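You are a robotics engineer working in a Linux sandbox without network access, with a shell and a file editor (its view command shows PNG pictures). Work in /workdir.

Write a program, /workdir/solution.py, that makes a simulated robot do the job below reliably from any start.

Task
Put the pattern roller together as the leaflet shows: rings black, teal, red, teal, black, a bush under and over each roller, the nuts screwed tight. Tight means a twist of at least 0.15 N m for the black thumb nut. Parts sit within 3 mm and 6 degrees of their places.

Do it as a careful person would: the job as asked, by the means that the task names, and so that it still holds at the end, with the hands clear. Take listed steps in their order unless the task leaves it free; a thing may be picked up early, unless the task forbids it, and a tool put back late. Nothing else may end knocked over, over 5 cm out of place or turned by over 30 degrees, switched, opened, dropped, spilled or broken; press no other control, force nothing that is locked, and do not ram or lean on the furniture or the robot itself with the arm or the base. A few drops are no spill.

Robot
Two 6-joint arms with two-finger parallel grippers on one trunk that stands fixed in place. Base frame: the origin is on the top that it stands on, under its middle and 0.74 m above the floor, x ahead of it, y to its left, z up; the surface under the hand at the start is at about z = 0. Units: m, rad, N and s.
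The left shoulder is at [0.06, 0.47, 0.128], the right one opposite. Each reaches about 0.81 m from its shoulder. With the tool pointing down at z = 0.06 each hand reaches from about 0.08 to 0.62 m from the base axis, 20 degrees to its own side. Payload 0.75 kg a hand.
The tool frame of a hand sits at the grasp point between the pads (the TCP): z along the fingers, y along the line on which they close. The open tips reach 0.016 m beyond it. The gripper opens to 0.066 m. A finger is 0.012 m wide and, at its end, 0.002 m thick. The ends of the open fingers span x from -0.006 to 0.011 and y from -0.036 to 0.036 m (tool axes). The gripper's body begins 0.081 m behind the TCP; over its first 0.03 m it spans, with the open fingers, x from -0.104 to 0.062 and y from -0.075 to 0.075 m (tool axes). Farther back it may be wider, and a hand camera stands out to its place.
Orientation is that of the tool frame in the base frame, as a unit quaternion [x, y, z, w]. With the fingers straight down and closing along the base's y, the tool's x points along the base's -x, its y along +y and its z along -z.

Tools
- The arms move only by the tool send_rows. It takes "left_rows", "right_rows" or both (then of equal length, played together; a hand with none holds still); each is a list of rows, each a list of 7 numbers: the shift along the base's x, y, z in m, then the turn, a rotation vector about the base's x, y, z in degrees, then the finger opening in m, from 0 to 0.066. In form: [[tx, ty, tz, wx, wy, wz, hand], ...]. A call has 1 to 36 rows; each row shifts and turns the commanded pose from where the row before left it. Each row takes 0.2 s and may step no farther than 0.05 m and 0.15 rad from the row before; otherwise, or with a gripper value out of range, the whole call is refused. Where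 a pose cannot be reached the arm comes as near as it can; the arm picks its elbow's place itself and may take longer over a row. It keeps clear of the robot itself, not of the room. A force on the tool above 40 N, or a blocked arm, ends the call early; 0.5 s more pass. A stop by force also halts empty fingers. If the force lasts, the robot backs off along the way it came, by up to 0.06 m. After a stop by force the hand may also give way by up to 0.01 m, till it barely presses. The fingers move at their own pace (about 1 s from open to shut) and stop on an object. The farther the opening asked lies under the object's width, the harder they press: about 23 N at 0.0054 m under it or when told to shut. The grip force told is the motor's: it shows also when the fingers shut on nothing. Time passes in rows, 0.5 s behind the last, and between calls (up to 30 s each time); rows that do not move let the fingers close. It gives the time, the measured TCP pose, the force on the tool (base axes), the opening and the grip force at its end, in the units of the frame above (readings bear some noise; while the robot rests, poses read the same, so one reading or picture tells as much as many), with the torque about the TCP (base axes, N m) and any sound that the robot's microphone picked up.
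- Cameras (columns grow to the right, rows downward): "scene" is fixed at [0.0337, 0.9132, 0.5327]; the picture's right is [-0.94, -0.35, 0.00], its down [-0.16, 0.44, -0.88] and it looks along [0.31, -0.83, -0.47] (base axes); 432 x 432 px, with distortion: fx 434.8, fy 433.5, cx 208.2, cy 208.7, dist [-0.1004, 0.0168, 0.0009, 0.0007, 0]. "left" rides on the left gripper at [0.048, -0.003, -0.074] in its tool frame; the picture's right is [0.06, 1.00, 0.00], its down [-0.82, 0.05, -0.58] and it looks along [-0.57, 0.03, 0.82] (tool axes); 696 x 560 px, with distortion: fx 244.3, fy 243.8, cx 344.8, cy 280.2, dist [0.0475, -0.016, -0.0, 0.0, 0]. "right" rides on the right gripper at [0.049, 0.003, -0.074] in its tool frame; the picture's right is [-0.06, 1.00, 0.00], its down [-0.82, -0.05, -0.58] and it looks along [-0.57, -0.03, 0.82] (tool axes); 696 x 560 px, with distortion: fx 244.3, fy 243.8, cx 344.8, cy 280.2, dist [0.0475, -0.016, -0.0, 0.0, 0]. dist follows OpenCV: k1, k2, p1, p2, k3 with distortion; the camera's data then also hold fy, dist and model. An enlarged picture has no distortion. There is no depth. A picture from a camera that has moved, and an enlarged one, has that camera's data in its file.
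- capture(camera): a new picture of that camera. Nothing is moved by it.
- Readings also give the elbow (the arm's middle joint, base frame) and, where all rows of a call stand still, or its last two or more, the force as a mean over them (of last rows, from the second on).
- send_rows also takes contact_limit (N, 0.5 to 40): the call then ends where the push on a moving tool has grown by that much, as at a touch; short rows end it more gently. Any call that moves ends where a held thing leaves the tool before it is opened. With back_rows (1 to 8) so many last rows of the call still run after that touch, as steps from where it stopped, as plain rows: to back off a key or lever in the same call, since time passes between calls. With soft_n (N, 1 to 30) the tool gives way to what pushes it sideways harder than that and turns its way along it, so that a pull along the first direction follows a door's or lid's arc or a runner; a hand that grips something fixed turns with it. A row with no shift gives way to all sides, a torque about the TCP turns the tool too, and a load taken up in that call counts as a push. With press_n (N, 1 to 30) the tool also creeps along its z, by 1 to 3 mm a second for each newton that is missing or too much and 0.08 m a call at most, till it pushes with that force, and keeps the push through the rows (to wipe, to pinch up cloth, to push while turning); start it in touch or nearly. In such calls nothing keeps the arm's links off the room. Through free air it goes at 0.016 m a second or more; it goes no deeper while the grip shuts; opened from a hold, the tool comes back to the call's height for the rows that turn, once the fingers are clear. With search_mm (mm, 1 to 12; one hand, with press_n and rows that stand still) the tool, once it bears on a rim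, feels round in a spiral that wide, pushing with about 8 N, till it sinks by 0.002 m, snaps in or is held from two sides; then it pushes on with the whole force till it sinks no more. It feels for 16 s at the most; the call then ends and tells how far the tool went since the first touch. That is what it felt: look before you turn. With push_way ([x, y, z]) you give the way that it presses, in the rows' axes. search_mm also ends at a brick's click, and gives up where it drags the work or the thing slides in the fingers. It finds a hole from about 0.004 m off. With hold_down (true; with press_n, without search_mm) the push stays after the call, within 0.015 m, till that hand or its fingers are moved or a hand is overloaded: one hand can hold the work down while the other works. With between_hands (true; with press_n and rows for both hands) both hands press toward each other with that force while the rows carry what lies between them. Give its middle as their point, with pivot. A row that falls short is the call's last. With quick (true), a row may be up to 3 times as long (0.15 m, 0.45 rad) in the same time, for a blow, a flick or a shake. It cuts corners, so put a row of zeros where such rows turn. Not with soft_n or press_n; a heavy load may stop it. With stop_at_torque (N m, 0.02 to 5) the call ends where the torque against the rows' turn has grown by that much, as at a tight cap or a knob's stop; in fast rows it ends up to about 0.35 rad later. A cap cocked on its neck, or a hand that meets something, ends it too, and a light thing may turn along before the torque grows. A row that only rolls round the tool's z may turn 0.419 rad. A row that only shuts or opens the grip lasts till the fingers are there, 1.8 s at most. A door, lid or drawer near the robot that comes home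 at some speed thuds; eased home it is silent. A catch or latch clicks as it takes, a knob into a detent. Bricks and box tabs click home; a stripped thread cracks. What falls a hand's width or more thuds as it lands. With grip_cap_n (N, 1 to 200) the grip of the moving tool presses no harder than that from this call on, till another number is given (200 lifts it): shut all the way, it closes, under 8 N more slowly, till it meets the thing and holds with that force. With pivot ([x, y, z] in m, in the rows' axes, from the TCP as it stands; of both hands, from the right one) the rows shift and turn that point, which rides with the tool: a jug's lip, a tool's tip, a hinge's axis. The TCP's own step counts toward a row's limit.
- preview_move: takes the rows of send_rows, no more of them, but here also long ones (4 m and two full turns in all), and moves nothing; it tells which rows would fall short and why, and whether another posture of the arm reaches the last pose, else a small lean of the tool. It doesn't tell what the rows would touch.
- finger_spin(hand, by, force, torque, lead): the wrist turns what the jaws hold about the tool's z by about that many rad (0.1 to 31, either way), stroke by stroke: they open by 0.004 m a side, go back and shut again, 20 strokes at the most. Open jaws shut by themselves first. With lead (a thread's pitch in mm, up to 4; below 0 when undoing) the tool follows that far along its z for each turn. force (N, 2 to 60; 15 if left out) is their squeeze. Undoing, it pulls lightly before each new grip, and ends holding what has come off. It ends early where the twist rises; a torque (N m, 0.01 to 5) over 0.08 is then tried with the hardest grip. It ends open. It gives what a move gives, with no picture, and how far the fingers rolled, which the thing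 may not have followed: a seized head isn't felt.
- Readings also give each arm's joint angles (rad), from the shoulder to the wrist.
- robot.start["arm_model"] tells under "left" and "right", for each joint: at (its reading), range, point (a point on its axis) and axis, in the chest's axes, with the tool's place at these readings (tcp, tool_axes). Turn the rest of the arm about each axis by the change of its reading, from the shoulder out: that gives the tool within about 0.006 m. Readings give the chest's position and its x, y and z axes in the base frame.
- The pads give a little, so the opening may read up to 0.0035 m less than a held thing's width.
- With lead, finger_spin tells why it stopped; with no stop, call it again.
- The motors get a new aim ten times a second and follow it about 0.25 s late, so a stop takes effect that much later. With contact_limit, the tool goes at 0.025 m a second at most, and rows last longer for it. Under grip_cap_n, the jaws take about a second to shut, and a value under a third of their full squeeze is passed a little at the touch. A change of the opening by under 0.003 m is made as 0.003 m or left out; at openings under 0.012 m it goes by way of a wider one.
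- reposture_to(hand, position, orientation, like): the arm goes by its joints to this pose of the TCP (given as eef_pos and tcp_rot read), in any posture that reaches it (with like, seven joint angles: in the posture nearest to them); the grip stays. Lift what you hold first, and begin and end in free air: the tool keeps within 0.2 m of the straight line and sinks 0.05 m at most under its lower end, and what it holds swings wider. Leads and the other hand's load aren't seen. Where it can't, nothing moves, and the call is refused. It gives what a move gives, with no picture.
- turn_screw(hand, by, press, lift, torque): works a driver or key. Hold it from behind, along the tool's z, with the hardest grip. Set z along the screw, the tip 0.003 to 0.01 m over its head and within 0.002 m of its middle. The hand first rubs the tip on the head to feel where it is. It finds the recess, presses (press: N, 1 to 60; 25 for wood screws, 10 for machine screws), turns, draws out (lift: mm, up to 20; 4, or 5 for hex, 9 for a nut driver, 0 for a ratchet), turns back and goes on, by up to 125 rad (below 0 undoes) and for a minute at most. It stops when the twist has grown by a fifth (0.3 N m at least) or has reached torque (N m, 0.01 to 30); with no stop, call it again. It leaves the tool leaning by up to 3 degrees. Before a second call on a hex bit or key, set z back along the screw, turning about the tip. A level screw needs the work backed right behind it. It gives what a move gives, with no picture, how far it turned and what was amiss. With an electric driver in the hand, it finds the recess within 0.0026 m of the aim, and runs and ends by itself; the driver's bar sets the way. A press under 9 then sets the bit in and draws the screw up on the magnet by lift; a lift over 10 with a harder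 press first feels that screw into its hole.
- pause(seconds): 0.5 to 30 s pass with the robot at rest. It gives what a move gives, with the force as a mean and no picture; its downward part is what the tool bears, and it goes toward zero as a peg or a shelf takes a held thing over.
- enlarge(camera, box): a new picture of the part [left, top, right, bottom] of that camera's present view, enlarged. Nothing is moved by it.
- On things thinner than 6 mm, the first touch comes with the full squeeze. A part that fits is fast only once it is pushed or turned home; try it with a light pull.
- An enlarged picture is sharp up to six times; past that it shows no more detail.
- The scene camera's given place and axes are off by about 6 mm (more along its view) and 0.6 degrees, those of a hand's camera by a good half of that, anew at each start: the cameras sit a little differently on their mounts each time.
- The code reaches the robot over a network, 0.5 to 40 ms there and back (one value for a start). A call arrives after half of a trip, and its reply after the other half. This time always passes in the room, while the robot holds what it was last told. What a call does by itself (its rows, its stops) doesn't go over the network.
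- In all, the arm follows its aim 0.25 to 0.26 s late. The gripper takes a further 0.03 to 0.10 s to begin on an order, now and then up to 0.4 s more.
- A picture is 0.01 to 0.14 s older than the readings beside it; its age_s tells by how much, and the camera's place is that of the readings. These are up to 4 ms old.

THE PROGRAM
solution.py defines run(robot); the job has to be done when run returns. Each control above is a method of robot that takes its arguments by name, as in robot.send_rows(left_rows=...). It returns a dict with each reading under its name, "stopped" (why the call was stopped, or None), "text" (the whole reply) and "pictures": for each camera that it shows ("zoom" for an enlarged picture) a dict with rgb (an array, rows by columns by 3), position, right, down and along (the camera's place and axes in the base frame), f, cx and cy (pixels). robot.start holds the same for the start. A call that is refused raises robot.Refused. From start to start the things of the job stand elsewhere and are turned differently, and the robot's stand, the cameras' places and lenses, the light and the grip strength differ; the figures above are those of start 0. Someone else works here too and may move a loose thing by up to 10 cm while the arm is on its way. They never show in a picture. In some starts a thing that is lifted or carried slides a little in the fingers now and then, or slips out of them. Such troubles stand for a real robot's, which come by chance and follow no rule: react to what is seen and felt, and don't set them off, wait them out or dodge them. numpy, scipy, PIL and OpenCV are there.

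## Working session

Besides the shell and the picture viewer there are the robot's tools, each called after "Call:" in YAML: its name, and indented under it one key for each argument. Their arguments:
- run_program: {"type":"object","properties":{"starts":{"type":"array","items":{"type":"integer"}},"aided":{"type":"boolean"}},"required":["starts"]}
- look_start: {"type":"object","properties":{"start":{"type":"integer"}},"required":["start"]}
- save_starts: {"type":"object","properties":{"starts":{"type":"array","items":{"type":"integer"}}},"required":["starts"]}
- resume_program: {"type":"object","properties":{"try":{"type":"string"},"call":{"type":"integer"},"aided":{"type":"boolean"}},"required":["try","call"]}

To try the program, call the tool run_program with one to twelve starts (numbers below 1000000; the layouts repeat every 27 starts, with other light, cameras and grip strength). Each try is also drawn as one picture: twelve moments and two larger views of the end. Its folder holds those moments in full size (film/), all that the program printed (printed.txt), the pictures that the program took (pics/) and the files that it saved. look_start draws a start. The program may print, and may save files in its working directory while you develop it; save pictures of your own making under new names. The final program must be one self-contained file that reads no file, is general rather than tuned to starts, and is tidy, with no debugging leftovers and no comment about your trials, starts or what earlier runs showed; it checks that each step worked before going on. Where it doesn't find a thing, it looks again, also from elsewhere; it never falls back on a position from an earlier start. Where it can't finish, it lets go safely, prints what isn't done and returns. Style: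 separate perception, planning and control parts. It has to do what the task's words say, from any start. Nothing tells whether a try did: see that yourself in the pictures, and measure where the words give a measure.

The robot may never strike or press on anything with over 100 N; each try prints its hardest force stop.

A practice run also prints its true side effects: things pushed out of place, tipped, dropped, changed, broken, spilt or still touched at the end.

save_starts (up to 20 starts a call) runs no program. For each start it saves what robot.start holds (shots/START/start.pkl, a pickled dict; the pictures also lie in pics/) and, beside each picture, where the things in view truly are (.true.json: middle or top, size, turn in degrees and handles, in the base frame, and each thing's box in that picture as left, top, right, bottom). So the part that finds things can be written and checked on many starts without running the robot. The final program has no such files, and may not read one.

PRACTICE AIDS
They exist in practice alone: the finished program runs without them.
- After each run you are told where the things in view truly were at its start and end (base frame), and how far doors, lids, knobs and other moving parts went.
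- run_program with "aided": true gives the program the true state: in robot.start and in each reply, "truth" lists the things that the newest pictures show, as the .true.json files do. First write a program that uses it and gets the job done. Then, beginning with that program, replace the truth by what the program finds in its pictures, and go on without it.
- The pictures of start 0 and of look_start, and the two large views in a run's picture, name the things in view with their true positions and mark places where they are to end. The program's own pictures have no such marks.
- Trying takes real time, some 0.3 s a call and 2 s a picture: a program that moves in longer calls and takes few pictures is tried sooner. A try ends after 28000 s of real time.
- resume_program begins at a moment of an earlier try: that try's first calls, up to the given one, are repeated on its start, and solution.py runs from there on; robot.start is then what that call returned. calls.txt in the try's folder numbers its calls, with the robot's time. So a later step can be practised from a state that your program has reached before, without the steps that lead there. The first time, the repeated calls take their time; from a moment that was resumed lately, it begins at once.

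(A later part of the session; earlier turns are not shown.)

```bash
cd /workdir; for s in 136 140 141 143 145 149 152 153 157 160; do echo "#### $s"; grep -E "== thumb|cage |on stud|started|turned|at nut|seated" runs/031_start$s/out.txt | sed -n '/== thumb nut square/,$p' | grep -v "at nut" | cut -c1-170 | sed -E 's/\[[-0-9 ]{40,}\]/[..]/' | grep -E "== thumb|on stud|started|turned [0-9]|cage " | head -40; done > /tmp/nuts.txt; wc /tmp/nuts.txt; grep -E "####|== thumb|on stud|started|turned [01] " /tmp/nuts.txt | cut -c10-130
```

```text
  311  3581 16421 /tmp/nuts.txt

 == thumb nut square post
 on stud [ 1.4 -0.8  8.8] -2.64
 started [-1.3 -2.2 14.1] 0.12
 turned 0 0.12 [] -2.80 0.000 [ 0.  -1.9 10.7]
 on stud [ 0.4 -0.6  8. ] -2.66
 started [-1.2 -2.  10.2] 0.11
 turned 0 0.12 [-2 -3] 2.80 22.20 [-2.8 -0.1 10.1]
 turned 1 0.14 [0 1] 2.80 22.30 [-0.9 -1.5  8.5]
 == thumb nut end rod
 on stud [ 0.1 -0.8  8.3] -2.51
 started [-0.1  0.6 10.1] 0.17
 turned 0 0.072 [4 4] 2.80 22.20 [ 0.2  1.8 10. ]
 turned 1 0.100 [3] 2.80 22.20 [-1.2  0.2  8.5]
 == thumb nut middle rod
 on stud [-0.2  0.3  7.8] -2.58
 started [ 0.2  0.7 10.8] 0.11
 turned 0 0.072 [3] 2.80 22.30 [ 1.4  2.5 11.4]
 turned 1 0.077 [5] 2.80 22.60 [-0.6  2.3 10.6]

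 == thumb nut square post
 on stud [-0.4 -0.1  8.6] -2.59
 started [ 1.4 -1.1  9.4] 0.15
 turned 0 0.090 [2 7] 2.80 22.40 [-0.8 -0.7 10.8]
 turned 1 0.033 [4 0] 2.80 22.40 [-0.4 -1.9  8.3]
 == thumb nut end rod
 on stud [-0.6 -0.1  8. ] -2.63
 started [-1.5  0.1  8.6] 0.094
 turned 0 0.11 [-2] 2.80 22.80 [-0.7 -0.2  8.2]
 turned 1 0.085 [2 1] 2.80 22.80 [-0.8 -0.8  7.3]
 == thumb nut middle rod
 on stud [ 0.2 -1.4  9.1] -2.70
 started [-4.3 -3.3 11.8] 0.061
 turned 0 0.067 [0] 2.80 22.80 [ 0.7  1.6 12.3]
 turned 1 0.066 [4 3] 2.80 18.00 [-1.5  1.9 13.3]

 == thumb nut square post
 on stud [-0.7 -0.2  8.5] -2.61
 started [-0.7  1.5 11.4] 0.11
 turned 0 0.090 [1] 2.80 22.20 [-2.7 -0.3 11.3]
 turned 1 0.092 [2] 2.80 22.60 [-2.   0.9  9. ]
 == thumb nut end rod
 on stud [1.6 0.3 6.7] -2.53
 started [ 3.1 -1.   8.3] 0.13
 turned 0 0.13 [2] 2.80 22.10 [-0.9  2.3  8. ]
 turned 1 0.10 [4] 2.80 22.60 [1.9 0.8 8.8]
 == thumb nut middle rod
 on stud [ 0.9 -0.1  6.1] -2.61
 started [-0.8  2.4  9.3] 0.13
 turned 0 0.13 [3] 2.80 22.60 [2.1 2.4 9.5]
 turned 1 0.12 [4] 2.80 22.20 [0.1 4.  9.1]

 == thumb nut square post
 on stud [1.2 0.6 8.3] -2.66
 started [ 0.8  0.7 11.4] 0.13
 turned 0 0.11 [-3  1] 2.80 22.90 [-1.5 -0.1 10.1]
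 turned 1 0.14 [-1  0] 2.80 22.90 [-1.9 -0.3 10. ]
 == thumb nut end rod
 on stud [0.5 0.1 6.9] -2.53
 started [ 0.2 -2.2  8.9] 0.13
 turned 0 0.089 [4] 2.80 22.10 [0.3 1.2 9.4]
 turned 1 0.083 [4] 2.80 22.10 [-0.6  1.4  7.6]
 == thumb nut middle rod
 on stud [-0.1 -0.3  6.9] -2.58
 started [-0.4  0.1  6.9] 0.12
 turned 0 0.12 [0] 2.80 22.30 [0.2 1.  9.4]
 turned 1 0.079 [2] 2.80 22.30 [-0.4  0.4  9.8]

 == thumb nut square post
 on stud [-0.2  0.5  7.9] -2.59
 started [-0.1  0.4  9.5] 0.14
 turned 0 0.069 [2 4] 2.80 23.00 [-1.2  0.3  9.9]
 turned 1 0.063 [7 0] 2.80 23.20 [-3.8  1.   9.6]
 == thumb nut end rod
 on stud [-0.6  0.1  6.8] -2.54
 started [-0.7 -1.3  8. ] 0.14
 turned 0 0.088 [8] 2.80 22.40 [-1.7  0.8  9.7]
 turned 1 0.12 [2] 2.80 22.40 [-0.5 -0.5  8.4]
 == thumb nut middle rod
 on stud [-0.8 -0.6  6.4] -2.62
 started [-1.5 -1.1 10.5] 0.14
 turned 0 0.12 [1] 2.80 22.40 [-1.1 -0.4  9.5]
 turned 1 0.11 [1 0] 2.80 22.70 [-0.7 -1.5  8.6]

 == thumb nut square post
 on stud [ 0.5 -0.3  8. ] -2.71
 started [-0.8 -0.8  9.8] 0.12
 turned 0 0.15 [ 0 -2] 2.80 23.10 [-2.7  0.5  9.6]
 turned 1 0.099 [1 0] 2.80 23.10 [ 0.2 -0.2  9.5]
 == thumb nut end rod
 on stud [ 0.1 -0.4  7.4] -2.50
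 started [ 2.5 -1.   8.6] 0.13
 turned 0 0.16 [ 0 -1] 2.80 22.40 [-0.6  0.7  6.9]
 turned 1 0.13 [-1] 2.80 22.40 [ 1.  -0.4  9.3]
 == thumb nut middle rod
 on stud [ 0.7 -1.   6.2] -2.58
 started [ 0.3 -0.4  9.6] 0.14
 turned 0 0.100 [4] 2.80 22.60 [0.2 1.2 6.1]
 turned 1 0.12 [3] 2.80 23.00 [-0.2  1.   6.3]

 == thumb nut square post
 on stud [0.2 1.3 8.1] -2.58
 started [-1.6 -0.3 12.2] 0.11
 turned 0 0.097 [2 2] 2.80 22.30 [-3.5  1.  10.6]
 turned 1 0.11 [0 3] 2.80 22.30 [-1.7 -0.5  9.4]
 == thumb nut end rod
 on stud [-0.7  0.3  7.5] -2.52
 started [-0.4  0.6  8.4] 0.15
 turned 0 0.099 [4] 2.80 23.10 [-2.   1.8  9.3]
 turned 1 0.11 [3] 2.80 22.70 [-1.3  0.5  9.3]
 == thumb nut middle rod
 on stud [0.2 0.  8.8] -2.57
 started [-3.  -0.7 10.8] 0.13
 turned 0 0.14 [-2] 2.80 20.20 [-1.1  1.  11. ]
 turned 1 0.094 [-2] -2.80 5.00 [0.3 0.9 7.2]

 == thumb nut square post
 on stud [ 1.6 -0.5  8.2] -2.58
 started [-0.3 -0.5  9.2] 0.14
 turned 0 0.12 [0 3] 2.80 22.80 [-0.2 -1.1  8.9]
 turned 1 0.087 [0] 2.80 22.40 [-1.8 -0.8 10.6]
 turned 0 0.10 [28  7] -1.90 0.000 [ 7.3 -4.6  9.5]
 turned 0 0.11 [27 23 17  9 14 35] -1.90 22.30 [-3.  -2.1  9.3]
 == thumb nut end rod
 on stud [ 0.1 -0.5  9.5] -2.68
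 started [ 2.3 -2.7  8.2] 0.089
 turned 0 0.088 [3] 2.80 22.30 [-0.2 -0.5  8.7]
 turned 1 0.076 [2] 2.80 22.70 [-1.4 -0.2  9. ]
 == thumb nut middle rod
 on stud [0.1 0.2 7.7] -2.48
 started [ 0.8 -3.   9.6] 0.14
 turned 0 0.080 [8] 2.80 22.80 [-0.7 -0.1  9.4]
 turned 1 0.098 [4] 2.80 22.90 [ 0.3 -1.2  9.1]

 == thumb nut square post
 on stud [0.4 1.2 8.2] -2.69
 started [-0.7  0.2 10.4] 0.13
 turned 0 0.15 [ 0 -3] 2.80 23.00 [-0.6 -0.4 10.4]
 turned 1 0.100 [2] 2.80 22.80 [-2.2  0.5  9.1]
 == thumb nut end rod
 on stud [-0.6 -0.5  7.7] -2.55
 started [ 0.6 -1.3 10.9] 0.12
 turned 0 0.12 [-1  1] 2.80 22.80 [-2.2 -0.3 10.5]
 turned 1 0.12 [0] 2.80 22.30 [-1.5  0.4  8.5]
 == thumb nut middle rod
 on stud [-0.9 -0.4  6.9] -2.62
 started [-0.2 -2.  10.2] 0.12
 turned 0 0.081 [3] 2.80 22.80 [-0.7  0.3  8.9]
 turned 1 0.13 [2] 2.80 22.30 [-0.8 -0.3  8.5]

 == thumb nut square post
 on stud [0.9 1.2 9.1] -2.62
 started [-2.1 -1.2 10.7] 0.13
 turned 0 0.11 [1 3] 2.80 22.30 [-0.3 -1.2  9.2]
 turned 1 0.051 [4 5] 2.80 22.60 [-0.1 -1.   7.6]
 == thumb nut end rod
 on stud [-0.  -0.2  8.4] -2.50
 started [ 0.7 -1.4  8.4] 0.14
 turned 0 0.099 [4] 2.80 22.30 [-1.8  1.   8.8]
 turned 1 0.12 [1] 2.80 22.30 [-0.8  1.   8.3]
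 == thumb nut middle rod
 on stud [-0.4  0.1  7. ] -2.57
 started [-1.   0.6  8.8] 0.10
 turned 0 0.099 [0] 2.80 22.60 [-1.9  2.6 10.9]
 turned 1 0.090 [0] 2.80 22.30 [-1.2 -0.1  8.9]
```

```bash
cd /workdir; cat src/25_shapes.py src/30_sight.py
```

```text
# ======================================================================================
# Perception: what the things look like
# ======================================================================================
# The world frame has its origin on the table under the cage's middle rod, with y toward the end rod.
# A shape lists its edges as an eye sees them, a sample every so many pixels (spacing). The edges of a
# pale one may vanish in a burnt-out picture. A part is looked at with pixels no smaller than finest.

PITCH = 53.25 * MM
BOARD_TOP, JIG_TOP, CAGE_FLOOR, SHOULDER, TIP = 14 * MM, 36 * MM, 41 * MM, 156 * MM, 168 * MM
END_ROD, MIDDLE_ROD, POST = PITCH, 0.0, -PITCH
BOARD = Box((-0.145, -0.44, -0.1), (0.185, 0.40, BOARD_TOP))
JIG = Box((-0.036, -0.09, BOARD_TOP), (0.036, 0.09, JIG_TOP))
SQUARE_POST = Box((-5.65 * MM, POST - 5.65 * MM, CAGE_FLOOR), (5.65 * MM, POST + 5.65 * MM, SHOULDER))
RODS = [Cylinder(4 * MM, CAGE_FLOOR, SHOULDER, 0, y) for y in (END_ROD, MIDDLE_ROD)]
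STUDS = [Cylinder(3 * MM, SHOULDER, TIP, 0, y) for y in (END_ROD, MIDDLE_ROD, POST)]
POSTS = [SQUARE_POST, *RODS, *STUDS]
HANDLE_PEG = Box((-0.072, -0.2635, BOARD_TOP), (-0.058, -0.2495, 0.055))
FIXTURES = [JIG, Box((-0.02, -0.073, JIG_TOP), (0.02, 0.073, CAGE_FLOOR)), HANDLE_PEG,
            *[Box((0.096, y - 5 * MM, 0), (0.153, y + 5 * MM, 0.026)) for y in (-0.0345, 0.0345)]]
FLOORS = [Box((-0.6, -1.5, -0.5), (0.5, 1.5, 0)), BOARD]
LEAFLET = Placed(Box((0, -0.235, 0), (0.3, 0.215, 0.32)), pose((0.2, 0, 0), about_y(29.5 * DEG)))
SURROUNDINGS = [Box((0.39, -1.5, 0), (0.9, 1.5, 1)), Box((0.21, -0.235, 0), (0.5, 0.215, 0.02)), LEAFLET,
                Box((-0.04, -0.56, 0), (0.08, -0.5, 0.035)), Box((-0.3, -1.2, 0), (0.4, -0.56, 0.1)),
                Box((-0.3, 0.58, 0), (0.4, 1.2, 0.1))]
PLATE_STORE = np.array([0.125, 0, 28.5 * MM])
WORK_AREA = Box((-0.26, -0.54, -1), (0.3, 0.54, 1))


def slab_outline(eye, z0, z1, cue, step):
    """Outline of a side plate that lies between two levels."""
    near, far = (z1, z0) if eye[2] > (z0 + z1) / 2 else (z0, z1)
    rows = stadium(PITCH, 19.8 * MM, near, cue, step)
    rows[((eye - rows[:, :3]) * rows[:, 6:9]).sum(1) > 0, 2] = far
    return rows


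class Bench:
    """The board with the jig and the cage in it."""

    spacing, contrast, pale = 7, 0.1, True
    solids = [JIG, SQUARE_POST, *RODS]

    def __init__(self, board=True, cage=True):
        self.board, self.cage = board, cage

    def edges(self, eye, step):
        rows = [slab_outline(eye, JIG_TOP + 1 * MM, CAGE_FLOOR, BLUE, 0.7 * step)]
        if self.board:
            corners = [BOARD.centre + BOARD.half * (x, y, 1) for x, y in ((-1, -1), (1, -1), (1, 1), (-1, 1))]
            rows += [line(corners[i - 1], corners[i], out, LIGHT, 1.5 * step) for i, out in enumerate((-EX, -EY, EX, EY))]
        if self.cage:
            rows += [box_edges(eye, JIG, YELLOW, step, None), box_edges(eye, SQUARE_POST, ANY, step, None)]
            rows += [limbs(eye, 4 * MM, CAGE_FLOOR, SHOULDER, ANY, step, 0, y) for y in (END_ROD, MIDDLE_ROD)]
        return np.vstack(rows)


class Cage:
    """The cage seen from near by, with its studs."""

    spacing, contrast, pale = 7, 0.1, True
    solids = [SQUARE_POST, *RODS, *[Cylinder(2.8 * MM, SHOULDER, TIP - 1 * MM, 0, y) for y in (END_ROD, MIDDLE_ROD, POST)]]

    def edges(self, eye, step):
        rows = [slab_outline(eye, JIG_TOP + 1 * MM, CAGE_FLOOR, BLUE, 1.5 * step), box_edges(eye, SQUARE_POST, ANY, 2 * step, None)]
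        rows += [limbs(eye, 4 * MM, CAGE_FLOOR, SHOULDER - 1 * MM, ANY, 2 * step, 0, y) for y in (END_ROD, MIDDLE_ROD)]
        for y in (END_ROD, MIDDLE_ROD, POST):
            bearing, half = facing(eye, 0, y, 3 * MM)
            rows += [limbs(eye, 2.9 * MM, SHOULDER + 1 * MM, TIP - 1 * MM, ANY, step / 2, 0, y),
                     arc(np.array([0, y, TIP]), 2 * MM, ANY, step / 2),
                     arc(np.array([0, y, TIP - 1 * MM]), 2.9 * MM, ANY, step / 2, bearing + half, 2 * math.pi - 2 * half)]
        return np.vstack(rows)


class Fingers:
    """The two fingers in the tool frame. Their corners are given as x, y beyond the pad, z in mm."""

    spacing, contrast, pale, solids = 5, 0.15, False, []
    TIP_NEAR, TIP_FAR, TIP_OUT = (8.15, -0.1, 16), (-1.74, -0.1, 16), (8.15, 1.6, 16)
    ROOT_FAR, ROOT_OUT = (-20.7, 5.17, -35), (16.1, 19.7, -25)
    BLADE = [TIP_NEAR, TIP_FAR, TIP_OUT, ROOT_OUT, ROOT_FAR, (-28, 7, -55), (16, 7, -45)]
    BASE = [ROOT_OUT, (19, 31, -36), (27, 33, -46), (28, 42, -66), (28, 7, -66), (-28, 7, -55), (-28, 7, -78), (-28, 42, -78)]

    def __init__(self, opening):
        self.opening = opening

    def corners(self, corners, side):
        return (np.array(corners) * MM + EY * self.opening / 2) * (1, side, 1)

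    def edges(self, eye, step):
        rows = []
        for side in (-1, 1):
            near, far, out, root_far, root_out = self.corners(
                [self.TIP_NEAR, self.TIP_FAR, self.TIP_OUT, self.ROOT_FAR, self.ROOT_OUT], side)
            rows += [line(0.9 * near + 0.1 * far, 0.9 * far + 0.1 * near, -side * EY, DARK, 1 * MM),
                     line(0.97 * far + 0.03 * root_far, root_far, -side * EY, DARK, 1.8 * MM),
                     line(0.95 * out + 0.05 * root_out, root_out, EX, DARK, 1.5 * MM)]
        return np.vstack(rows)

    def mask(self, view, tool):
        """Marks what the hand hides in a picture of its own camera."""
        rail = np.array([(x, y, z) for x in (-0.03, 0.033) for y in (-0.078, 0.078) for z in (-0.080, -0.11)])
        bodies = [self.corners(body, side) for body in (self.BLADE, self.BASE) for side in (-1, 1)]
        for corners in bodies + [rail]:
            mix = np.linspace(0, 1, 9)[:, None, None, None]
            X = apply(tool, (mix * corners[:, None] + (1 - mix) * corners[None]).reshape(-1, 3))
            X = X[(X - view.eye) @ view.T[:3, 2] > 4 * MM]
            if len(X) > 2:
                outline = cv2.convexHull(np.clip(view.project(X), -4000, 4000).astype(np.int32))
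                cv2.fillConvexPoly(view.free, outline, 0)
        view.free = cv2.erode(view.free, np.ones((3 + 2 * int(view.focal[0] / 160),) * 2, np.uint8))


class Round:
    """A cylindrical part with a bore along z. Like every part, it has its origin in the middle of the bore."""

    spacing, contrast, finest, bore, reversible = 4, 0.1, 0.17 * MM, 4.5 * MM, True

    def __init__(self, name, radius, height, cue, relief=0.0):
        self.name, self.cue, self.pale = name, cue, cue is WHITE
        self.radius, self.height, self.relief = radius * MM, height * MM, relief * MM
        self.width = 2 * (self.radius + self.relief)
        self.solids = [Cylinder(self.radius, -self.height / 2, self.height / 2)]
        self.hull = [Cylinder(self.width / 2, -self.height / 2, self.height / 2)]
        self.corners = revolved([(self.width / 2, -self.height / 2), (self.width / 2, self.height / 2)])

    def edges(self, eye, step):
        bearing, half = facing(eye, 0, 0, self.radius)
        rows = [] if self.relief else [limbs(eye, self.radius, -self.height / 2, self.height / 2, self.cue, step)]
        for way in (-1, 1):
            face = way * self.height / 2 * EZ
            if eye[2] * way > self.height / 2:
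                rows += [arc(face, self.radius, self.cue, step, bearing + half, 2 * math.pi - 2 * half),
                         arc(face, self.radius, ANY, step, bearing - half, 2 * half), arc(face, self.bore, ANY, step / 2)]
            elif half > 0.05:
                rows.append(arc(face, self.radius, self.cue, step * (3 if self.relief else 1), bearing - half, 2 * half))
                rows[-1][:, 8] = way
        return np.vstack(rows or [np.zeros((0, 12))])


class Ribbed(Round):
    """A ring with two ribs round it."""

    RIB = (1.7 * MM, 4.65 * MM)

    def __init__(self, *arguments, **options):
        super().__init__(*arguments, **options)
        profile = [(self.radius, self.height / 2), (self.width / 2, self.RIB[1])]
        self.outline = revolved([(radius, way * z) for radius, z in profile for way in (-1, 1)], 72)

    def edges(self, eye, step):
        way, (bearing, half) = math.copysign(1, eye[2]), facing(eye, 0, 0, self.radius)
        rows = [silhouette(eye, self.outline, ANY, step)]
        if abs(eye[2]) > self.height:
            face = way * self.height / 2 * EZ
            rows += [arc(face, self.bore, ANY, step / 2), arc(face, self.radius, self.cue, step, bearing + half, 2 * math.pi - 2 * half)]
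            rows += [arc(way * z * EZ, radius, cue, 2 * step, bearing - 0.7 * half, 1.4 * half)
                     for z, radius, cue in ((self.RIB[1], self.radius, DARK), (self.RIB[0], self.width / 2, LIGHT)) if half > 0.05]
        return np.vstack(rows)


class Squeezed:
    """A rubber ring between the fingers: thinner along a direction by a share, and thicker across it."""

    pale, solids = False, []

    def __init__(self, shape, direction, share):
        self.shape, self.spacing, self.contrast = shape, shape.spacing, shape.contrast
        self.warp = (1 + share / 2) * np.eye(3) - 1.5 * share * np.outer(direction, direction)

    def edges(self, eye, step):
        rows = self.shape.edges(np.linalg.solve(self.warp, eye), step)
        rows[:, :3] = rows[:, :3] @ self.warp
        return rows


class Nut:
    """A knurled base with a blind bore, under a conical cap."""

    name, cue, spacing, contrast, pale, finest, reversible = "thumb nut", DARK, 3, 0.1, False, 0.33 * MM, False
    height, width, bore = 20 * MM, 24.4 * MM, 3.25 * MM
    BASE = revolved(np.array([(10, -10), (11.7, -8.8), (11.7, 1.1), (10, 2.2), (6.8, 3.2)]) * MM)
    CAP = revolved(np.array([(6.8, 3.2), (8.5, 4.8), (6.4, 8.1), (0.1, 10)]) * MM)
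    corners = np.vstack([BASE, CAP])
    solids, hull = [], [Cylinder(12.2 * MM, -10 * MM, 2 * MM), Cylinder(8.5 * MM, 2 * MM, 10 * MM)]

    def edges(self, eye, step):
        aside = unit(cross(EZ, eye)) * (11.7 + min(0.5, norm(unit(eye)[:2]))) * MM
        ridges = [side * aside + z * EZ for side in (-1, 1) for z in (-8.8 * MM, 1.1 * MM)]
        base, cap = silhouette(eye, np.vstack([self.BASE, ridges]), DARK, step), silhouette(eye, self.CAP, DARK, step)
        rows = [outside(base, cap), outside(cap, base)]
        if step < 1.3 * MM and unit(eye)[2] > 0.6:
            bearing = math.atan2(eye[1], eye[0])
            rows += [arc(z * MM * EZ, radius * MM, ANY, step, bearing - 1, 2) for radius, z in ((8.5, 4.8), (6.4, 8.1))]
        if eye[2] < -self.height:
            rows.append(arc(-self.height / 2 * EZ, self.bore, ANY, step / 2))
        return np.vstack(rows)


class Handle:
    """A square sleeve with a wooden grip along -y."""

    name, cue, spacing, contrast, pale, finest, reversible = "handle", DARK, 5, 0.1, False, 0.25 * MM, True
    height, width, bore = 115 * MM, 24 * MM, 6.85 * MM
    SLEEVE = Box(np.array([-11.65, -11.65, -57.2]) * MM, np.array([11.65, 11.65, 57.2]) * MM)
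    ALONG_GRIP = pose(R=turn(EX * math.pi / 2))
    GRIP = apply(ALONG_GRIP, revolved(np.array([(9, 30), (12.3, 38), (13.2, 60), (14.1, 85), (13.6, 110), (12.1, 130), (9, 134)]) * MM))
    solids = [SLEEVE, Placed(Cylinder(12 * MM, 38 * MM, 130 * MM), ALONG_GRIP), Placed(Cylinder(8.8 * MM, 0, 38 * MM), ALONG_GRIP)]
    hull = [SLEEVE, Placed(Cylinder(14 * MM, 34 * MM, 134 * MM), ALONG_GRIP), solids[2]]
    corners = np.vstack([SLEEVE.surface(1), GRIP])

    def edges(self, eye, step):
        rows = [box_edges(eye, self.SLEEVE, DARK, step, None), silhouette(eye, self.GRIP, YELLOW, step)]
        rows[1] = rows[1][rows[1][:, 1] < -33 * MM]
        if abs(eye[2]) > self.height / 2:
            rows.append(square(self.bore, math.copysign(self.SLEEVE.half[2], eye[2]), DARK, step))
        return np.vstack(rows)


class SidePlate:
    """A flat bar along y, with a hole for each stud."""

    name, cue, spacing, contrast, pale, finest, reversible = "side plate", BLUE, 5, 0.1, False, 0.2 * MM, True
    height, width, bore = 5 * MM, 39.6 * MM, 3.7 * MM
    solids = hull = [Box((-width / 2, -PITCH, -height / 2), (width / 2, PITCH, height / 2)),
                     Cylinder(width / 2, -height / 2, height / 2, 0, PITCH), Cylinder(width / 2, -height / 2, height / 2, 0, -PITCH)]
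    corners = np.vstack([solid.surface(5 * MM) for solid in hull[1:]])

    def edges(self, eye, step):
        face = math.copysign(self.height / 2, eye[2])
        holes = [arc(np.array([0, y, face]), self.bore, ANY, step / 2) for y in (-PITCH, 0, PITCH)]
        return np.vstack([slab_outline(eye, -self.height / 2, self.height / 2, BLUE, step), *holes])


BUSH, FOAM = Round("white bush", 11, 9, WHITE), Round("foam roller", 24.4, 96, YELLOW)
BLACK_RING = Ribbed("black ring", 25.7, 13, DARK, relief=1.35)
TEAL_RING, RED_RING = Round("teal ring", 26, 17, TEAL, relief=1.3), Round("red ring", 26, 36, RED, relief=1.3)
RINGS = (BLACK_RING, TEAL_RING, RED_RING)
NUT, HANDLE, PLATE = Nut(), Handle(), SidePlate()
KIT = {FOAM: 1, RED_RING: 1, TEAL_RING: 2, PLATE: 1, HANDLE: 1, BLACK_RING: 2, BUSH: 4, NUT: 3}


# ======================================================================================
# Perception: where the cameras are
# ======================================================================================

def patches(view, mask, level, least):
    """The connected patches of a mask with so many pixels at least, each as their places on a level."""
    count, labels, stats, _ = cv2.connectedComponentsWithStats(mask.astype(np.uint8) & view.free)
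    for label in range(1, count):
        x, y, width, height, area = stats[label]
        if area >= least:
            uv = np.argwhere(labels[y:y + height, x:x + width] == label)[:, ::-1] + (x, y)
            yield view.on_level(uv[::1 + len(uv) // 600], level)


def extent(X):
    """Middle, long direction, length and width of points on a level."""
    (x, y), (a, b), turned = cv2.minAreaRect((X[:, :2] / MM).astype(np.float32))
    bearing = turned * DEG + (0 if a > b else math.pi / 2)
    return np.array([x * MM, y * MM, X[0, 2]]), bearing, max(a, b) * MM, min(a, b) * MM


def plate_guesses(view, level):
    """Poses of the blue patches that could be side plates."""
    for threshold in (0.33, 0.16):
        blue = cv2.morphologyEx((view.log @ np.float32(BLUE) > threshold).astype(np.uint8), cv2.MORPH_CLOSE, np.ones((7, 7)))
        for X in patches(view, blue, level, 100):
            middle, bearing, length, width = extent(X)
            if 0.09 < length < 0.2 and 0.025 < width < 0.07:
                yield pose(middle, about_z(wrap(2 * (bearing - math.pi / 2)) / 2))


def reaches_for(view, covariance, place):
    """Search widths in pixels, from what this doubt about a pose calls for down to a few."""
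    blur = math.sqrt(np.trace(covariance[:3, :3])) / view.pixel_size(place)
    blur += math.sqrt(np.trace(covariance[3:, 3:])) * view.focal[0]
    return [r for r in (40, 24, 13, 7) if r < 2.2 * blur] + [4, 3]


def fit_bench(view, T, covariance, screens=()):
    prior, reaches = np.linalg.inv(covariance), reaches_for(view, covariance, T[:3, 3])
    coarse = fit_shape([view], Bench(cage=False), T, prior, [r for r in reaches if r > 7], screens, pivot=view.eye)
    return fit_shape([view], Bench(), coarse.T, prior, [r for r in reaches if r <= 7], screens, T, view.eye)


def find_bench(view):
    """The bench's pose in a view whose own pose is only roughly known, or None."""
    fits = [fit_bench(view, shifted(guess, -CAGE_FLOOR * EZ) @ pose(R=about_z(flip)), np.linalg.inv(spread(0.015, 0.05)))
            for guess in plate_guesses(view, CAGE_FLOOR) for flip in (0, math.pi)]
    best = max(fits, key=lambda fit: fit.score * min(fit.count, 150), default=None)
    return best if best and best.score > 0.5 and best.count > 80 else None


def register(view, screens=()):
    """Corrects a hand view's pose by the bench that it shows, and teaches that to the arm's model."""
    model = view.hand.model
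    view.T = model.camera(view.q)
    fit = fit_bench(view, pose(), 2 * model.doubt(view.q), screens)
    if (fit.score < 0.5 or fit.count < 30) and len(model.samples) < 4:
        fit = find_bench(view) or fit
    if fit.score < 0.5 or fit.count < 30:
        return False
    view.T = inverse(fit.T) @ view.T
    model.learn(view.q, view.T, 2 * fit.information)
    return True


def fit_cage(view, screens):
    """The cage's pose as a close view has it."""
    doubt = 2 * view.hand.model.doubt(view.q)
    reaches = [r for r in (24, 13, 7) if r * view.pixel_size(TIP * EZ) < 4 * MM] + [4, 3]
    return fit_shape([view], Cage(), pose(), np.linalg.inv(doubt), reaches, screens, pivot=view.eye)


def find_mount(views, told_mount):
    """The camera's pose in the tool frame, from where the fingers show in its pictures."""
    mounts = []
    for view in views:
        local = copy.copy(view)
        local.T, local.free = told_mount, np.ones_like(view.free)
        fit = fit_shape([local], Fingers(view.opening), pose(), spread(6 * MM, 0.004), [30, 15, 6, 3], pivot=local.eye)
        if fit.score > 0.6:
            mounts.append(gap(told_mount, inverse(fit.T) @ told_mount))
    return nudged(told_mount, np.median(mounts, axis=0)) if mounts else told_mount
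```

```bash
cd /workdir; cat src/35_parts.py; cat dev/lab.py; cat solution.py
```

```text
# ======================================================================================
# Perception: where the parts are
# ======================================================================================

# The board's hue, and those of the parts beside it
WOOD_HUE = (0.12, -0.19)
HUES = {DARK: (-0.07, 0.14), WHITE: (-0.06, 0.1), TEAL: (-0.84, 0.07), RED: (0.72, 0), YELLOW: (0.09, -0.49), BLUE: (-0.41, 0.56)}
PAD = np.array([3, 0, 11]) * MM


class Part:
    """A part as last seen. Its merit tells how well the pictures bore it out; tried lists the tool poses of failed grips."""

    def __init__(self, shape, T, merit=1.0):
        self.shape, self.T, self.merit, self.failures, self.tried = shape, T, merit, 0, []

    @property
    def place(self):
        return self.T[:3, 3]

    @property
    def solids(self):
        return [Placed(solid, self.T) for solid in self.shape.hull]

    @property
    def points(self):
        return apply(self.T, self.shape.corners[::5])


def tilt_of(shape, T):
    """How far a part is from standing the right way up."""
    tilt = angle(T[:3, 2], EZ)
    return min(tilt, math.pi - tilt) if shape.reversible else tilt


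def ground(X):
    """The height of the board or the table under these points."""
    return np.where((np.abs(X[..., :2] - BOARD.centre[:2]) < BOARD.half[:2]).all(-1), BOARD_TOP, 0.0)


def resting(shape, place, R):
    """The pose of a part that rests at this place in this attitude."""
    corners = shape.corners @ R.T
    return pose((*place[:2], (ground(corners + place) - corners[:, 2]).max()), R)


def leaning(bearing, tilt):
    return about_z(bearing) @ about_y(tilt * DEG)


def attitudes(shape, place, count):
    """The ways in which a part may rest at a place, with so many bearings for those that have one."""
    bearings = np.linspace(0, 2 * math.pi, count, endpoint=False)
    if shape is HANDLE:
        poses = (turn(17 * DEG * EX), about_y(math.pi / 2))
        return ([about_z(k * 20 * DEG) @ R for k in range(18) for R in poses]
                + [about_z(k * math.pi / 2) for k in range(4) if HANDLE_PEG.distance(place * (1, 1, 0.5)) < 0.02])
    if shape is PLATE:
        return [about_z(k * 15 * DEG) for k in range(12)]
    found = [np.eye(3)]
    beyond = np.abs(place[:2] - BOARD.centre[:2]) - BOARD.half[:2]
    if abs(beyond.max()) < shape.width / 2:
        outward = np.sign(place[:2] - BOARD.centre[:2]) * (beyond == beyond.max())
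        found.append(leaning(math.atan2(outward[1], outward[0]), 25 if shape.width > 0.04 else 50))
    found += [leaning(bearing / 2, 90) for bearing in bearings[::2]] if shape.reversible else [
        leaning(bearing, tilt) for bearing in bearings for tilt in (90, 142)]
    return found


def blobs(view, cue, size, fewest=40):
    """Pixels at the middle of patches that have about this width and height and stand out in a colour."""
    level = view.log @ np.float32(cue)
    least, most = 0.45 * min(size[0] * size[1], size[0] ** 2), 1.5 * size[0] * math.hypot(*size)
    found = []
    for threshold in np.arange(*np.percentile(level[view.free > 0], (2, 99.99)), 0.07):
        _, _, stats, middles = cv2.connectedComponentsWithStats((level > threshold).astype(np.uint8) & view.free, connectivity=4)
        middles, stats = middles[1:][stats[1:, 4] > fewest], stats[1:][stats[1:, 4] > fewest]
        if len(stats):
            X = view.on_level(middles, BOARD_TOP + min(size[1] / 2, 0.04))
            depth = (X - view.eye) @ view.T[:3, 2]
            scale = depth / view.focal[0] * np.sqrt(depth / np.linalg.norm(X - view.eye, axis=1))
            area, length = stats[:, 4] * scale ** 2, stats[:, 2:4].max(1) * scale
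            fits = (least < area) & (area < most) & (length < 1.7 * math.hypot(*size)) & (WORK_AREA.distance(X) < 0)
            for uv, pixels in zip(middles[fits], stats[fits, 4]):
                same = next((group for group in found if norm(group[-1] - uv) < 0.25 * math.sqrt(pixels)), None)
                found.append([uv]) if same is None else same.append(uv)
    return [np.median(group, axis=0) for group in found if len(group) > 1]


def candidates(view, shape):
    """Pixels that may show a part's middle. Of a bush on a burnt-out board, only the bore shows."""
    found = blobs(view, shape.cue, (shape.width, 0.146 if shape is PLATE else shape.height))
    board = board_colour(view)
    if shape.pale and board is not None and board.max() > BURNT:
        bores = blobs(view, DARK, (2 * shape.bore, 1.5 * shape.bore), 10)
        found += [view.project(view.on_level(uv, BOARD_TOP + shape.height) - shape.height / 2 * EZ) for uv in bores]
    return found


def board_colour(view):
    spots = [(x, y, 1) for x in np.linspace(-0.9, 0.9, 11) for y in np.linspace(-0.95, 0.95, 27)]
    uv = view.project(BOARD.centre + BOARD.half * spots)
    uv = uv[view.shows(uv)]
    return np.median(view.sample(uv[None])[0], axis=0) if len(uv) > 4 else None


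def hue(colour):
    """Log red and log blue over log green."""
    return colour[[0, 2]] - colour[1]


def has_hue(view, uv, shape):
    """Whether the patch round a pixel could have a part's hue."""
    board = board_colour(view)
    if board is None:
        return True
    reference, doubt = (WOOD_HUE, 0.22) if board.max() > BURNT else (hue(board), 0.12)
    radius = 0.33 * shape.width / view.pixel_size(view.on_level(uv, BOARD_TOP))
    seen = hue(np.median(view.sample(uv + revolved([(radius, 0)], 12)[None, :, :2])[0], axis=0)) - reference
    return norm(seen - HUES[shape.cue]) < min(norm(seen - other) for other in HUES.values()) + doubt


def reaches_within(view, place, doubt):
    """Search widths in pixels for a part that may be this far off."""
    blur = doubt / view.pixel_size(place)
    return [r for r in (40, 24, 13, 7) if r < 1.4 * blur] + [4, 3]


def fit_rims(views, shape, T, prior, reaches, screens=(), pivot=None):
    """Like fit_shape. Close up, one rim may be taken for another, so the part is also tried nearer and farther."""
    first = fit_shape(views, shape, T, prior, reaches, screens, pivot=pivot)
    if views[0].pixel_size(T[:3, 3]) > 0.5 * MM or first.score < 0.2:
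        return first
    hub = first.T[:3, 3] if pivot is None else apply(first.T @ inverse(T), pivot)
    sight = np.r_[hub - views[0].eye, 0, 0, 0]
    easiest = np.linalg.solve(first.information + prior, sight)
    easiest *= (sight @ sight) / (sight @ easiest)
    starts = [T] + [nudged(first.T, share * easiest, hub) for share in (-0.045, -0.022, 0.022, 0.045)]
    fits = [first] + [fit_shape(views, shape, start, prior, [5, 3], screens, T, pivot) for start in starts]
    return max(fits, key=lambda fit: fit.score - 8 * norm(fit.T[:3, 3] - T[:3, 3]))


def fit_part(views, shape, T, doubt, screens, rise=None, tip=0.15):
    """Refines the pose of a part that may be off by doubt sideways, by rise in height and by tip in attitude."""
    prior = spread((doubt, doubt, rise or doubt), (tip, tip, 0.15))
    return fit_rims(views, shape, T, prior, reaches_within(views[0], T[:3, 3], doubt), screens)


def worth(fit):
    return fit.score * min(1.0, fit.count / 16)


def merit_of(fit):
    """Like worth, but low where the support is all on one side, as it is at a straight edge."""
    return (0.65 * fit.score + 0.45 * fit.weakest) * min(1.0, fit.count / 16)


def is_at_rest(shape, T, slack=5 * MM):
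    """Whether a part in this pose would be borne by the table or the board, and clear of the leaflet."""
    corners = apply(T, shape.corners)
    room = min(floor.distance(corners).min() for floor in FLOORS)
    borne = corners[:, 2].min() < slack + 2 * MM or BOARD.distance(corners.mean(0) * (1, 1, 0)) < 3 * MM
    return borne and -slack < room < (18 * MM if shape is PLATE else slack + 2 * MM) and LEAFLET.distance(corners).min() > -2 * slack


def above_ground(shape, T, eye):
    """A pose moved up its sight line as far as the part seemed sunk into the board or the table."""
    sunk = max(0.0, -min(floor.distance(apply(T, shape.corners)).min() for floor in FLOORS))
    return shifted(T, sunk * (eye - T[:3, 3]) / (eye - T[:3, 3])[2])


def placings(view, shape, uv, count):
    """The poses in which a resting part would have its middle at a pixel."""
    for R in attitudes(shape, view.on_level(uv, BOARD_TOP + shape.height / 2), count):
        for level in (BOARD_TOP, 0.0, PLATE_STORE[2] - PLATE.height / 2)[:2 + (shape is PLATE)]:
            T = pose(view.on_level(uv, level - (shape.corners @ R.T)[:, 2].min()), R)
            if is_at_rest(shape, T, 8 * MM) and (level <= BOARD_TOP or norm(T[:3, 3] - PLATE_STORE) < 0.04):
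                yield T


def fit_any_attitude(view, shape, uv, screens, count, doubt):
    """The best fits of a resting part whose middle shows at a pixel."""
    prior = spread((doubt, doubt, 2 * MM), 0.15)
    rough = [(T, fit_shape([view], shape, T, prior, reaches_within(view, T[:3, 3], doubt)[:2], screens)) for T in placings(view, shape, uv, count)]
    rough.sort(key=lambda pair: -worth(pair[1]))
    fits = [fit_shape([view], shape, fit.T, prior, [5, 3], screens, T) for T, fit in rough[:8]]
    return sorted((fit for fit in fits if is_at_rest(shape, fit.T)), key=lambda fit: -worth(fit))


def likeliest_poses(views, shape, guesses, screens):
    """Fits of a resting part to the last view, from these guesses and from any attitude, scored by all the views."""
    *earlier, view = views
    fits = [fit_part([view], shape, T, 2 * MM if earlier else 4 * MM, screens) for T in guesses]
    if shape not in (HANDLE, PLATE):
        fits += fit_any_attitude(view, shape, view.project(fits[0].T[:3, 3]), screens, 12, 6 * MM)[:4]
    scored = []
    for fit in fits:
        if is_at_rest(shape, fit.T):
            scores = [fit.score] + [fit_part([other], shape, fit.T, 2 * MM, screens, tip=0.04).score for other in earlier]
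            scored.append(fit._replace(score=float(np.mean(scores))))
    return sorted(scored, key=lambda fit: -worth(fit))


def fit_held(view, shape, held):
    """Refines the pose of a held part in the tool frame."""
    local = copy.copy(view)
    local.T, local.trust_cues = view.hand.model.mount, shape is not BUSH
    if shape in RINGS:
        shape = Squeezed(shape, held[1, :3], np.clip((1 - view.opening / shape.width) / 2, 0, 0.05))
    prior = spread((2 * MM, 0.7 * MM, 2 * MM), (0.06, 0.12, 0.06))
    return fit_rims([local], shape, held, prior, reaches_within(local, held[:3, 3], 4 * MM), pivot=PAD)


class Scene:
    """The map of the parts: the loose ones, and those that are on the cage."""

    TRUSTED = 0.44

    def __init__(self):
        self.loose, self.mounted = [], []

    def solids(self, without=None):
        return FIXTURES + POSTS + [solid for part in self.loose + self.mounted if part is not without for solid in part.solids]

    def screens(self, view=None, without=None, bench=True):
        """What may hide a thing from a camera."""
        parts = [part for part in self.loose + self.mounted if part is not without and part.merit > 0]
        fixed = [LEAFLET, *((JIG, *POSTS) if bench else ())]
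        return [*fixed, *(solid for part in parts for solid in part.solids), *(view.screens if view else ())]

    def trusted(self, shape):
        return sorted((part for part in self.loose if part.shape is shape and part.merit >= self.TRUSTED), key=lambda part: -part.merit)

    def lacking(self, shape, held=()):
        return KIT[shape] - len(self.trusted(shape)) - sum(part.shape is shape for part in [*self.mounted, *held])

    def review(self, view):
        """Stops trusting the parts that a view should show well and doesn't."""
        for part in self.loose:
            if part.merit > 0 and norm(part.place - view.eye) < 0.3 and view.shows(view.project(part.points), 10).mean() > 0.9:
                screens = self.screens(view, part)
                if hidden(view.eye, part.points, screens).mean() < 0.1:
                    if fit_part([view], part.shape, part.T, 5 * MM, screens).score < 0.3:
                        part.merit = 0.0

    def discover(self, shape, views, others=(), held=()):
        """Adds the lacking parts of a shape that show best in these views, checked against them and the others."""
        found = []
        for view in views:
            screens = self.screens(view)
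            for uv in candidates(view, shape):
                place = view.on_level(uv, BOARD_TOP + min(shape.height / 2, 0.02))
                known = any(part.merit > 0.7 and norm(view.project(part.place) - uv) * view.pixel_size(place) < shape.width / 2 for part in found)
                if not known and norm(place - view.eye) < 0.5 and not hidden(view.eye, place[None], screens)[0] and has_hue(view, uv, shape):
                    fits = fit_any_attitude(view, shape, uv, screens, 4, 9 * MM if shape in (FOAM, HANDLE, PLATE) else 4 * MM)
                    found += [self.confirm(Part(shape, fit.T), view, [*views, *others]) for fit in fits[:4] if merit_of(fit) > 0.36]
        for part in sorted(found, key=lambda part: -part.merit):
            if part.merit >= self.TRUSTED and self.lacking(shape, held) > 0 and not any(
                    solid.distance(part.place) < 0.2 * shape.width for solid in self.screens(views[0]) + FIXTURES * (shape in (NUT, BUSH))):
                self.loose.append(part)

    def confirm(self, part, source, views):
        """Fits a part to the view that it was found in and the nearest others that should show it, and sets its merit."""
        views = [view for view in views if view is not source and norm(part.place - view.eye) < 0.5
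                 and view.shows(view.project(part.points)).mean() > 0.8 and hidden(view.eye, part.points, self.screens(view)).mean() < 0.3]
        views = [source] + sorted(views, key=lambda view: view.pixel_size(part.place))[:3]
        fit = fit_part(views, part.shape, part.T, 5 * MM, self.screens(), 3 * MM, 0.1)
        part.T, part.merit = fit.T, merit_of(fit) * is_at_rest(part.shape, fit.T, 8 * MM) * (1.0 if len(views) > 1 else 0.8)
        return part

    def tidy(self, held=()):
        """Forgets the lost parts of the kinds that are all found again."""
        self.loose = [part for part in self.loose if part.merit > 0 or self.lacking(part.shape, held) > 0]
import sys,glob,time,pickle,json
for _f in sorted(glob.glob('/workdir/src/[0-6]*.py')): exec(compile(open(_f).read(),_f,'exec'))
from probe import Log
from PIL import Image
np.set_printoptions(precision=1,suppress=True,linewidth=170)
J=[None]; NPIC=[0]
def note(*a):
    f=lambda x: '%.2f'%x if isinstance(x,float) and abs(x)>=.1 else '%.3f'%x if isinstance(x,float) else str(x)
    print('%4.0f'%J[0].link.readings['time_s'] if J[0] else '','p%d'%NPIC[0],*map(f,a))
def draw(v,shape,T,img=None,screens=(),reach=3):
    img=(255*(v.rgb/255)**.7).astype(np.uint8) if img is None else img
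    s=Sighting(v,shape,T,reach,screens)
    if len(s.points):
        m,w=s.match(T,2.0)
        for u,ww in zip(s.uv,w): cv2.circle(img,tuple(np.round(u*16).astype(int)),16,(0,255,0) if ww>0.3 else (255,0,255),-1,cv2.LINE_AA,4)
    return img
N=[0]
def show(tag,v,*things):
    img=None
    for sh,T in things: img=draw(v,sh,T,img)
    N[0]+=1; Image.fromarray(v.rgb if img is None else img).save(f'v{N[0]:03d}_{tag}.jpg',quality=92)
FITS={}; VIEWS={}
_vo=Hand.view_of
def _view_of(s,pic):
    v=_vo(s,pic); v.pic=pic; v.n=NPIC[0]; return v
Hand.view_of=_view_of
_look=Hand.look
def _lk(s,*a,**k):
    NPIC[0]+=1; v=_look(s,*a,**k)
    VIEWS[v.n]=dict(side=s.side,q=v.q,T=v.T,mount=s.model.mount,opening=v.opening,doubt=s.model.doubt(v.q),load=s.load and (s.load.shape.name,s.load.T.copy())); return v
Hand.look=_lk
_fs=fit_shape
def fit_shape(views,shape,T,prior,reaches,screens=(),expected=None,pivot=None):
    f=_fs(views,shape,T,prior,reaches,screens,expected,pivot)
    v=views[0]
    if J[0] and hasattr(v,'n') and not isinstance(shape,Fingers) and reaches and reaches[-1]<=3:
        key=(getattr(shape,'name',type(shape).__name__),)+tuple(np.round(T[:3,3]/.04).astype(int)); d=FITS.setdefault(v.n,{})
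        if key not in d or d[key][0]<f.score: d[key]=(f.score,f.count,inverse(v.T)@f.T,inverse(v.T)@T)
    return f
SHAPES={s.name:s for s in KIT}; SHAPES.update(Bench=Bench(),Cage=Cage())
def state(job):
    return dict(hands={h.side:{k:getattr(h,k) for k in('model','told_mount','aim','bias','aim_known','wish','heading','opening','held_width')}|dict(load=h.load and (h.load.shape.name,h.load.T.copy())) for h in job.hands},
        loose=[(p.shape.name,p.T,p.merit) for p in job.scene.loose],mounted=[(p.shape.name,p.T,p.merit) for p in job.scene.mounted],parked=[h.side for h in job.parked],calls=len(job.link.robot.log)-1+BASE[0])
BASE=[0]
def restore(job,st):
    for h in job.hands:
        for k,v in st['hands'][h.side].items(): setattr(h,k,v)
        h.load=h.load and Part(SHAPES[h.load[0]],h.load[1])
    job.scene.loose=[Part(SHAPES[n],T,m) for n,T,m in st['loose']]; job.scene.mounted=[Part(SHAPES[n],T,m) for n,T,m in st['mounted']]
    job.parked={h for h in job.hands if h.side in st['parked']}; BASE[0]=st['calls']
_ds=Job.do_step
def _do_step(s,*step):
    k=[i for i,x in enumerate(STEPS) if x==step][0]; st=state(s); pickle.dump(st,open(f'state{k}.pkl','wb')); note('step',k,'call',st['calls'],'cpu %.0f'%time.process_time())
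    return _ds(s,*step)
Job.do_step=_do_step
def mapped(job):
    for sh in KIT: print('  ',sh.name,' '.join('(%.0f,%.0f,%.0f t%.0f m%.2f)'%(*p.place*1e3,tilt_of(sh,p.T)/DEG,p.merit) for p in job.scene.loose if p.shape is sh))
def lab(f,resume=None):
    def run(robot):
        sys.stdout=open('out.txt','w',buffering=1); L=Log(robot)
        if resume:
            d=glob.glob(f'/workdir/runs/{resume[0]}')[0]; first=pickle.load(open(d+'/first.pkl','rb')); L.start={**first,**{k:v for k,v in robot.start.items() if k!='pictures'}}
            L.start['pictures']=first['pictures']
        else: first=robot.start
        pickle.dump(first,open('first.pkl','wb'))
        job=J[0]=Job(L)
        if resume: restore(job,pickle.load(open(d+f'/state{resume[1]}.pkl','rb')))
        try: f(job)
        except Exception:
            import traceback; traceback.print_exc(file=sys.stdout)
        finally:
            note('end','cpu %.0f'%time.process_time()); L.save(); pickle.dump((VIEWS,FITS),open('views.pkl','wb')); pickle.dump(state(job),open('state_end.pkl','wb')); sys.stdout.close(); sys.stdout=sys.__stdout__
    return run
import sys; sys.path.insert(0,'/workdir/dev')
from lab import *
def main(job):
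    job.get_bearings(); mapped(job)
    try: job.clear_round_cage(); job.do(STEPS)
    finally: job.withdraw()
run=lab(main)
```

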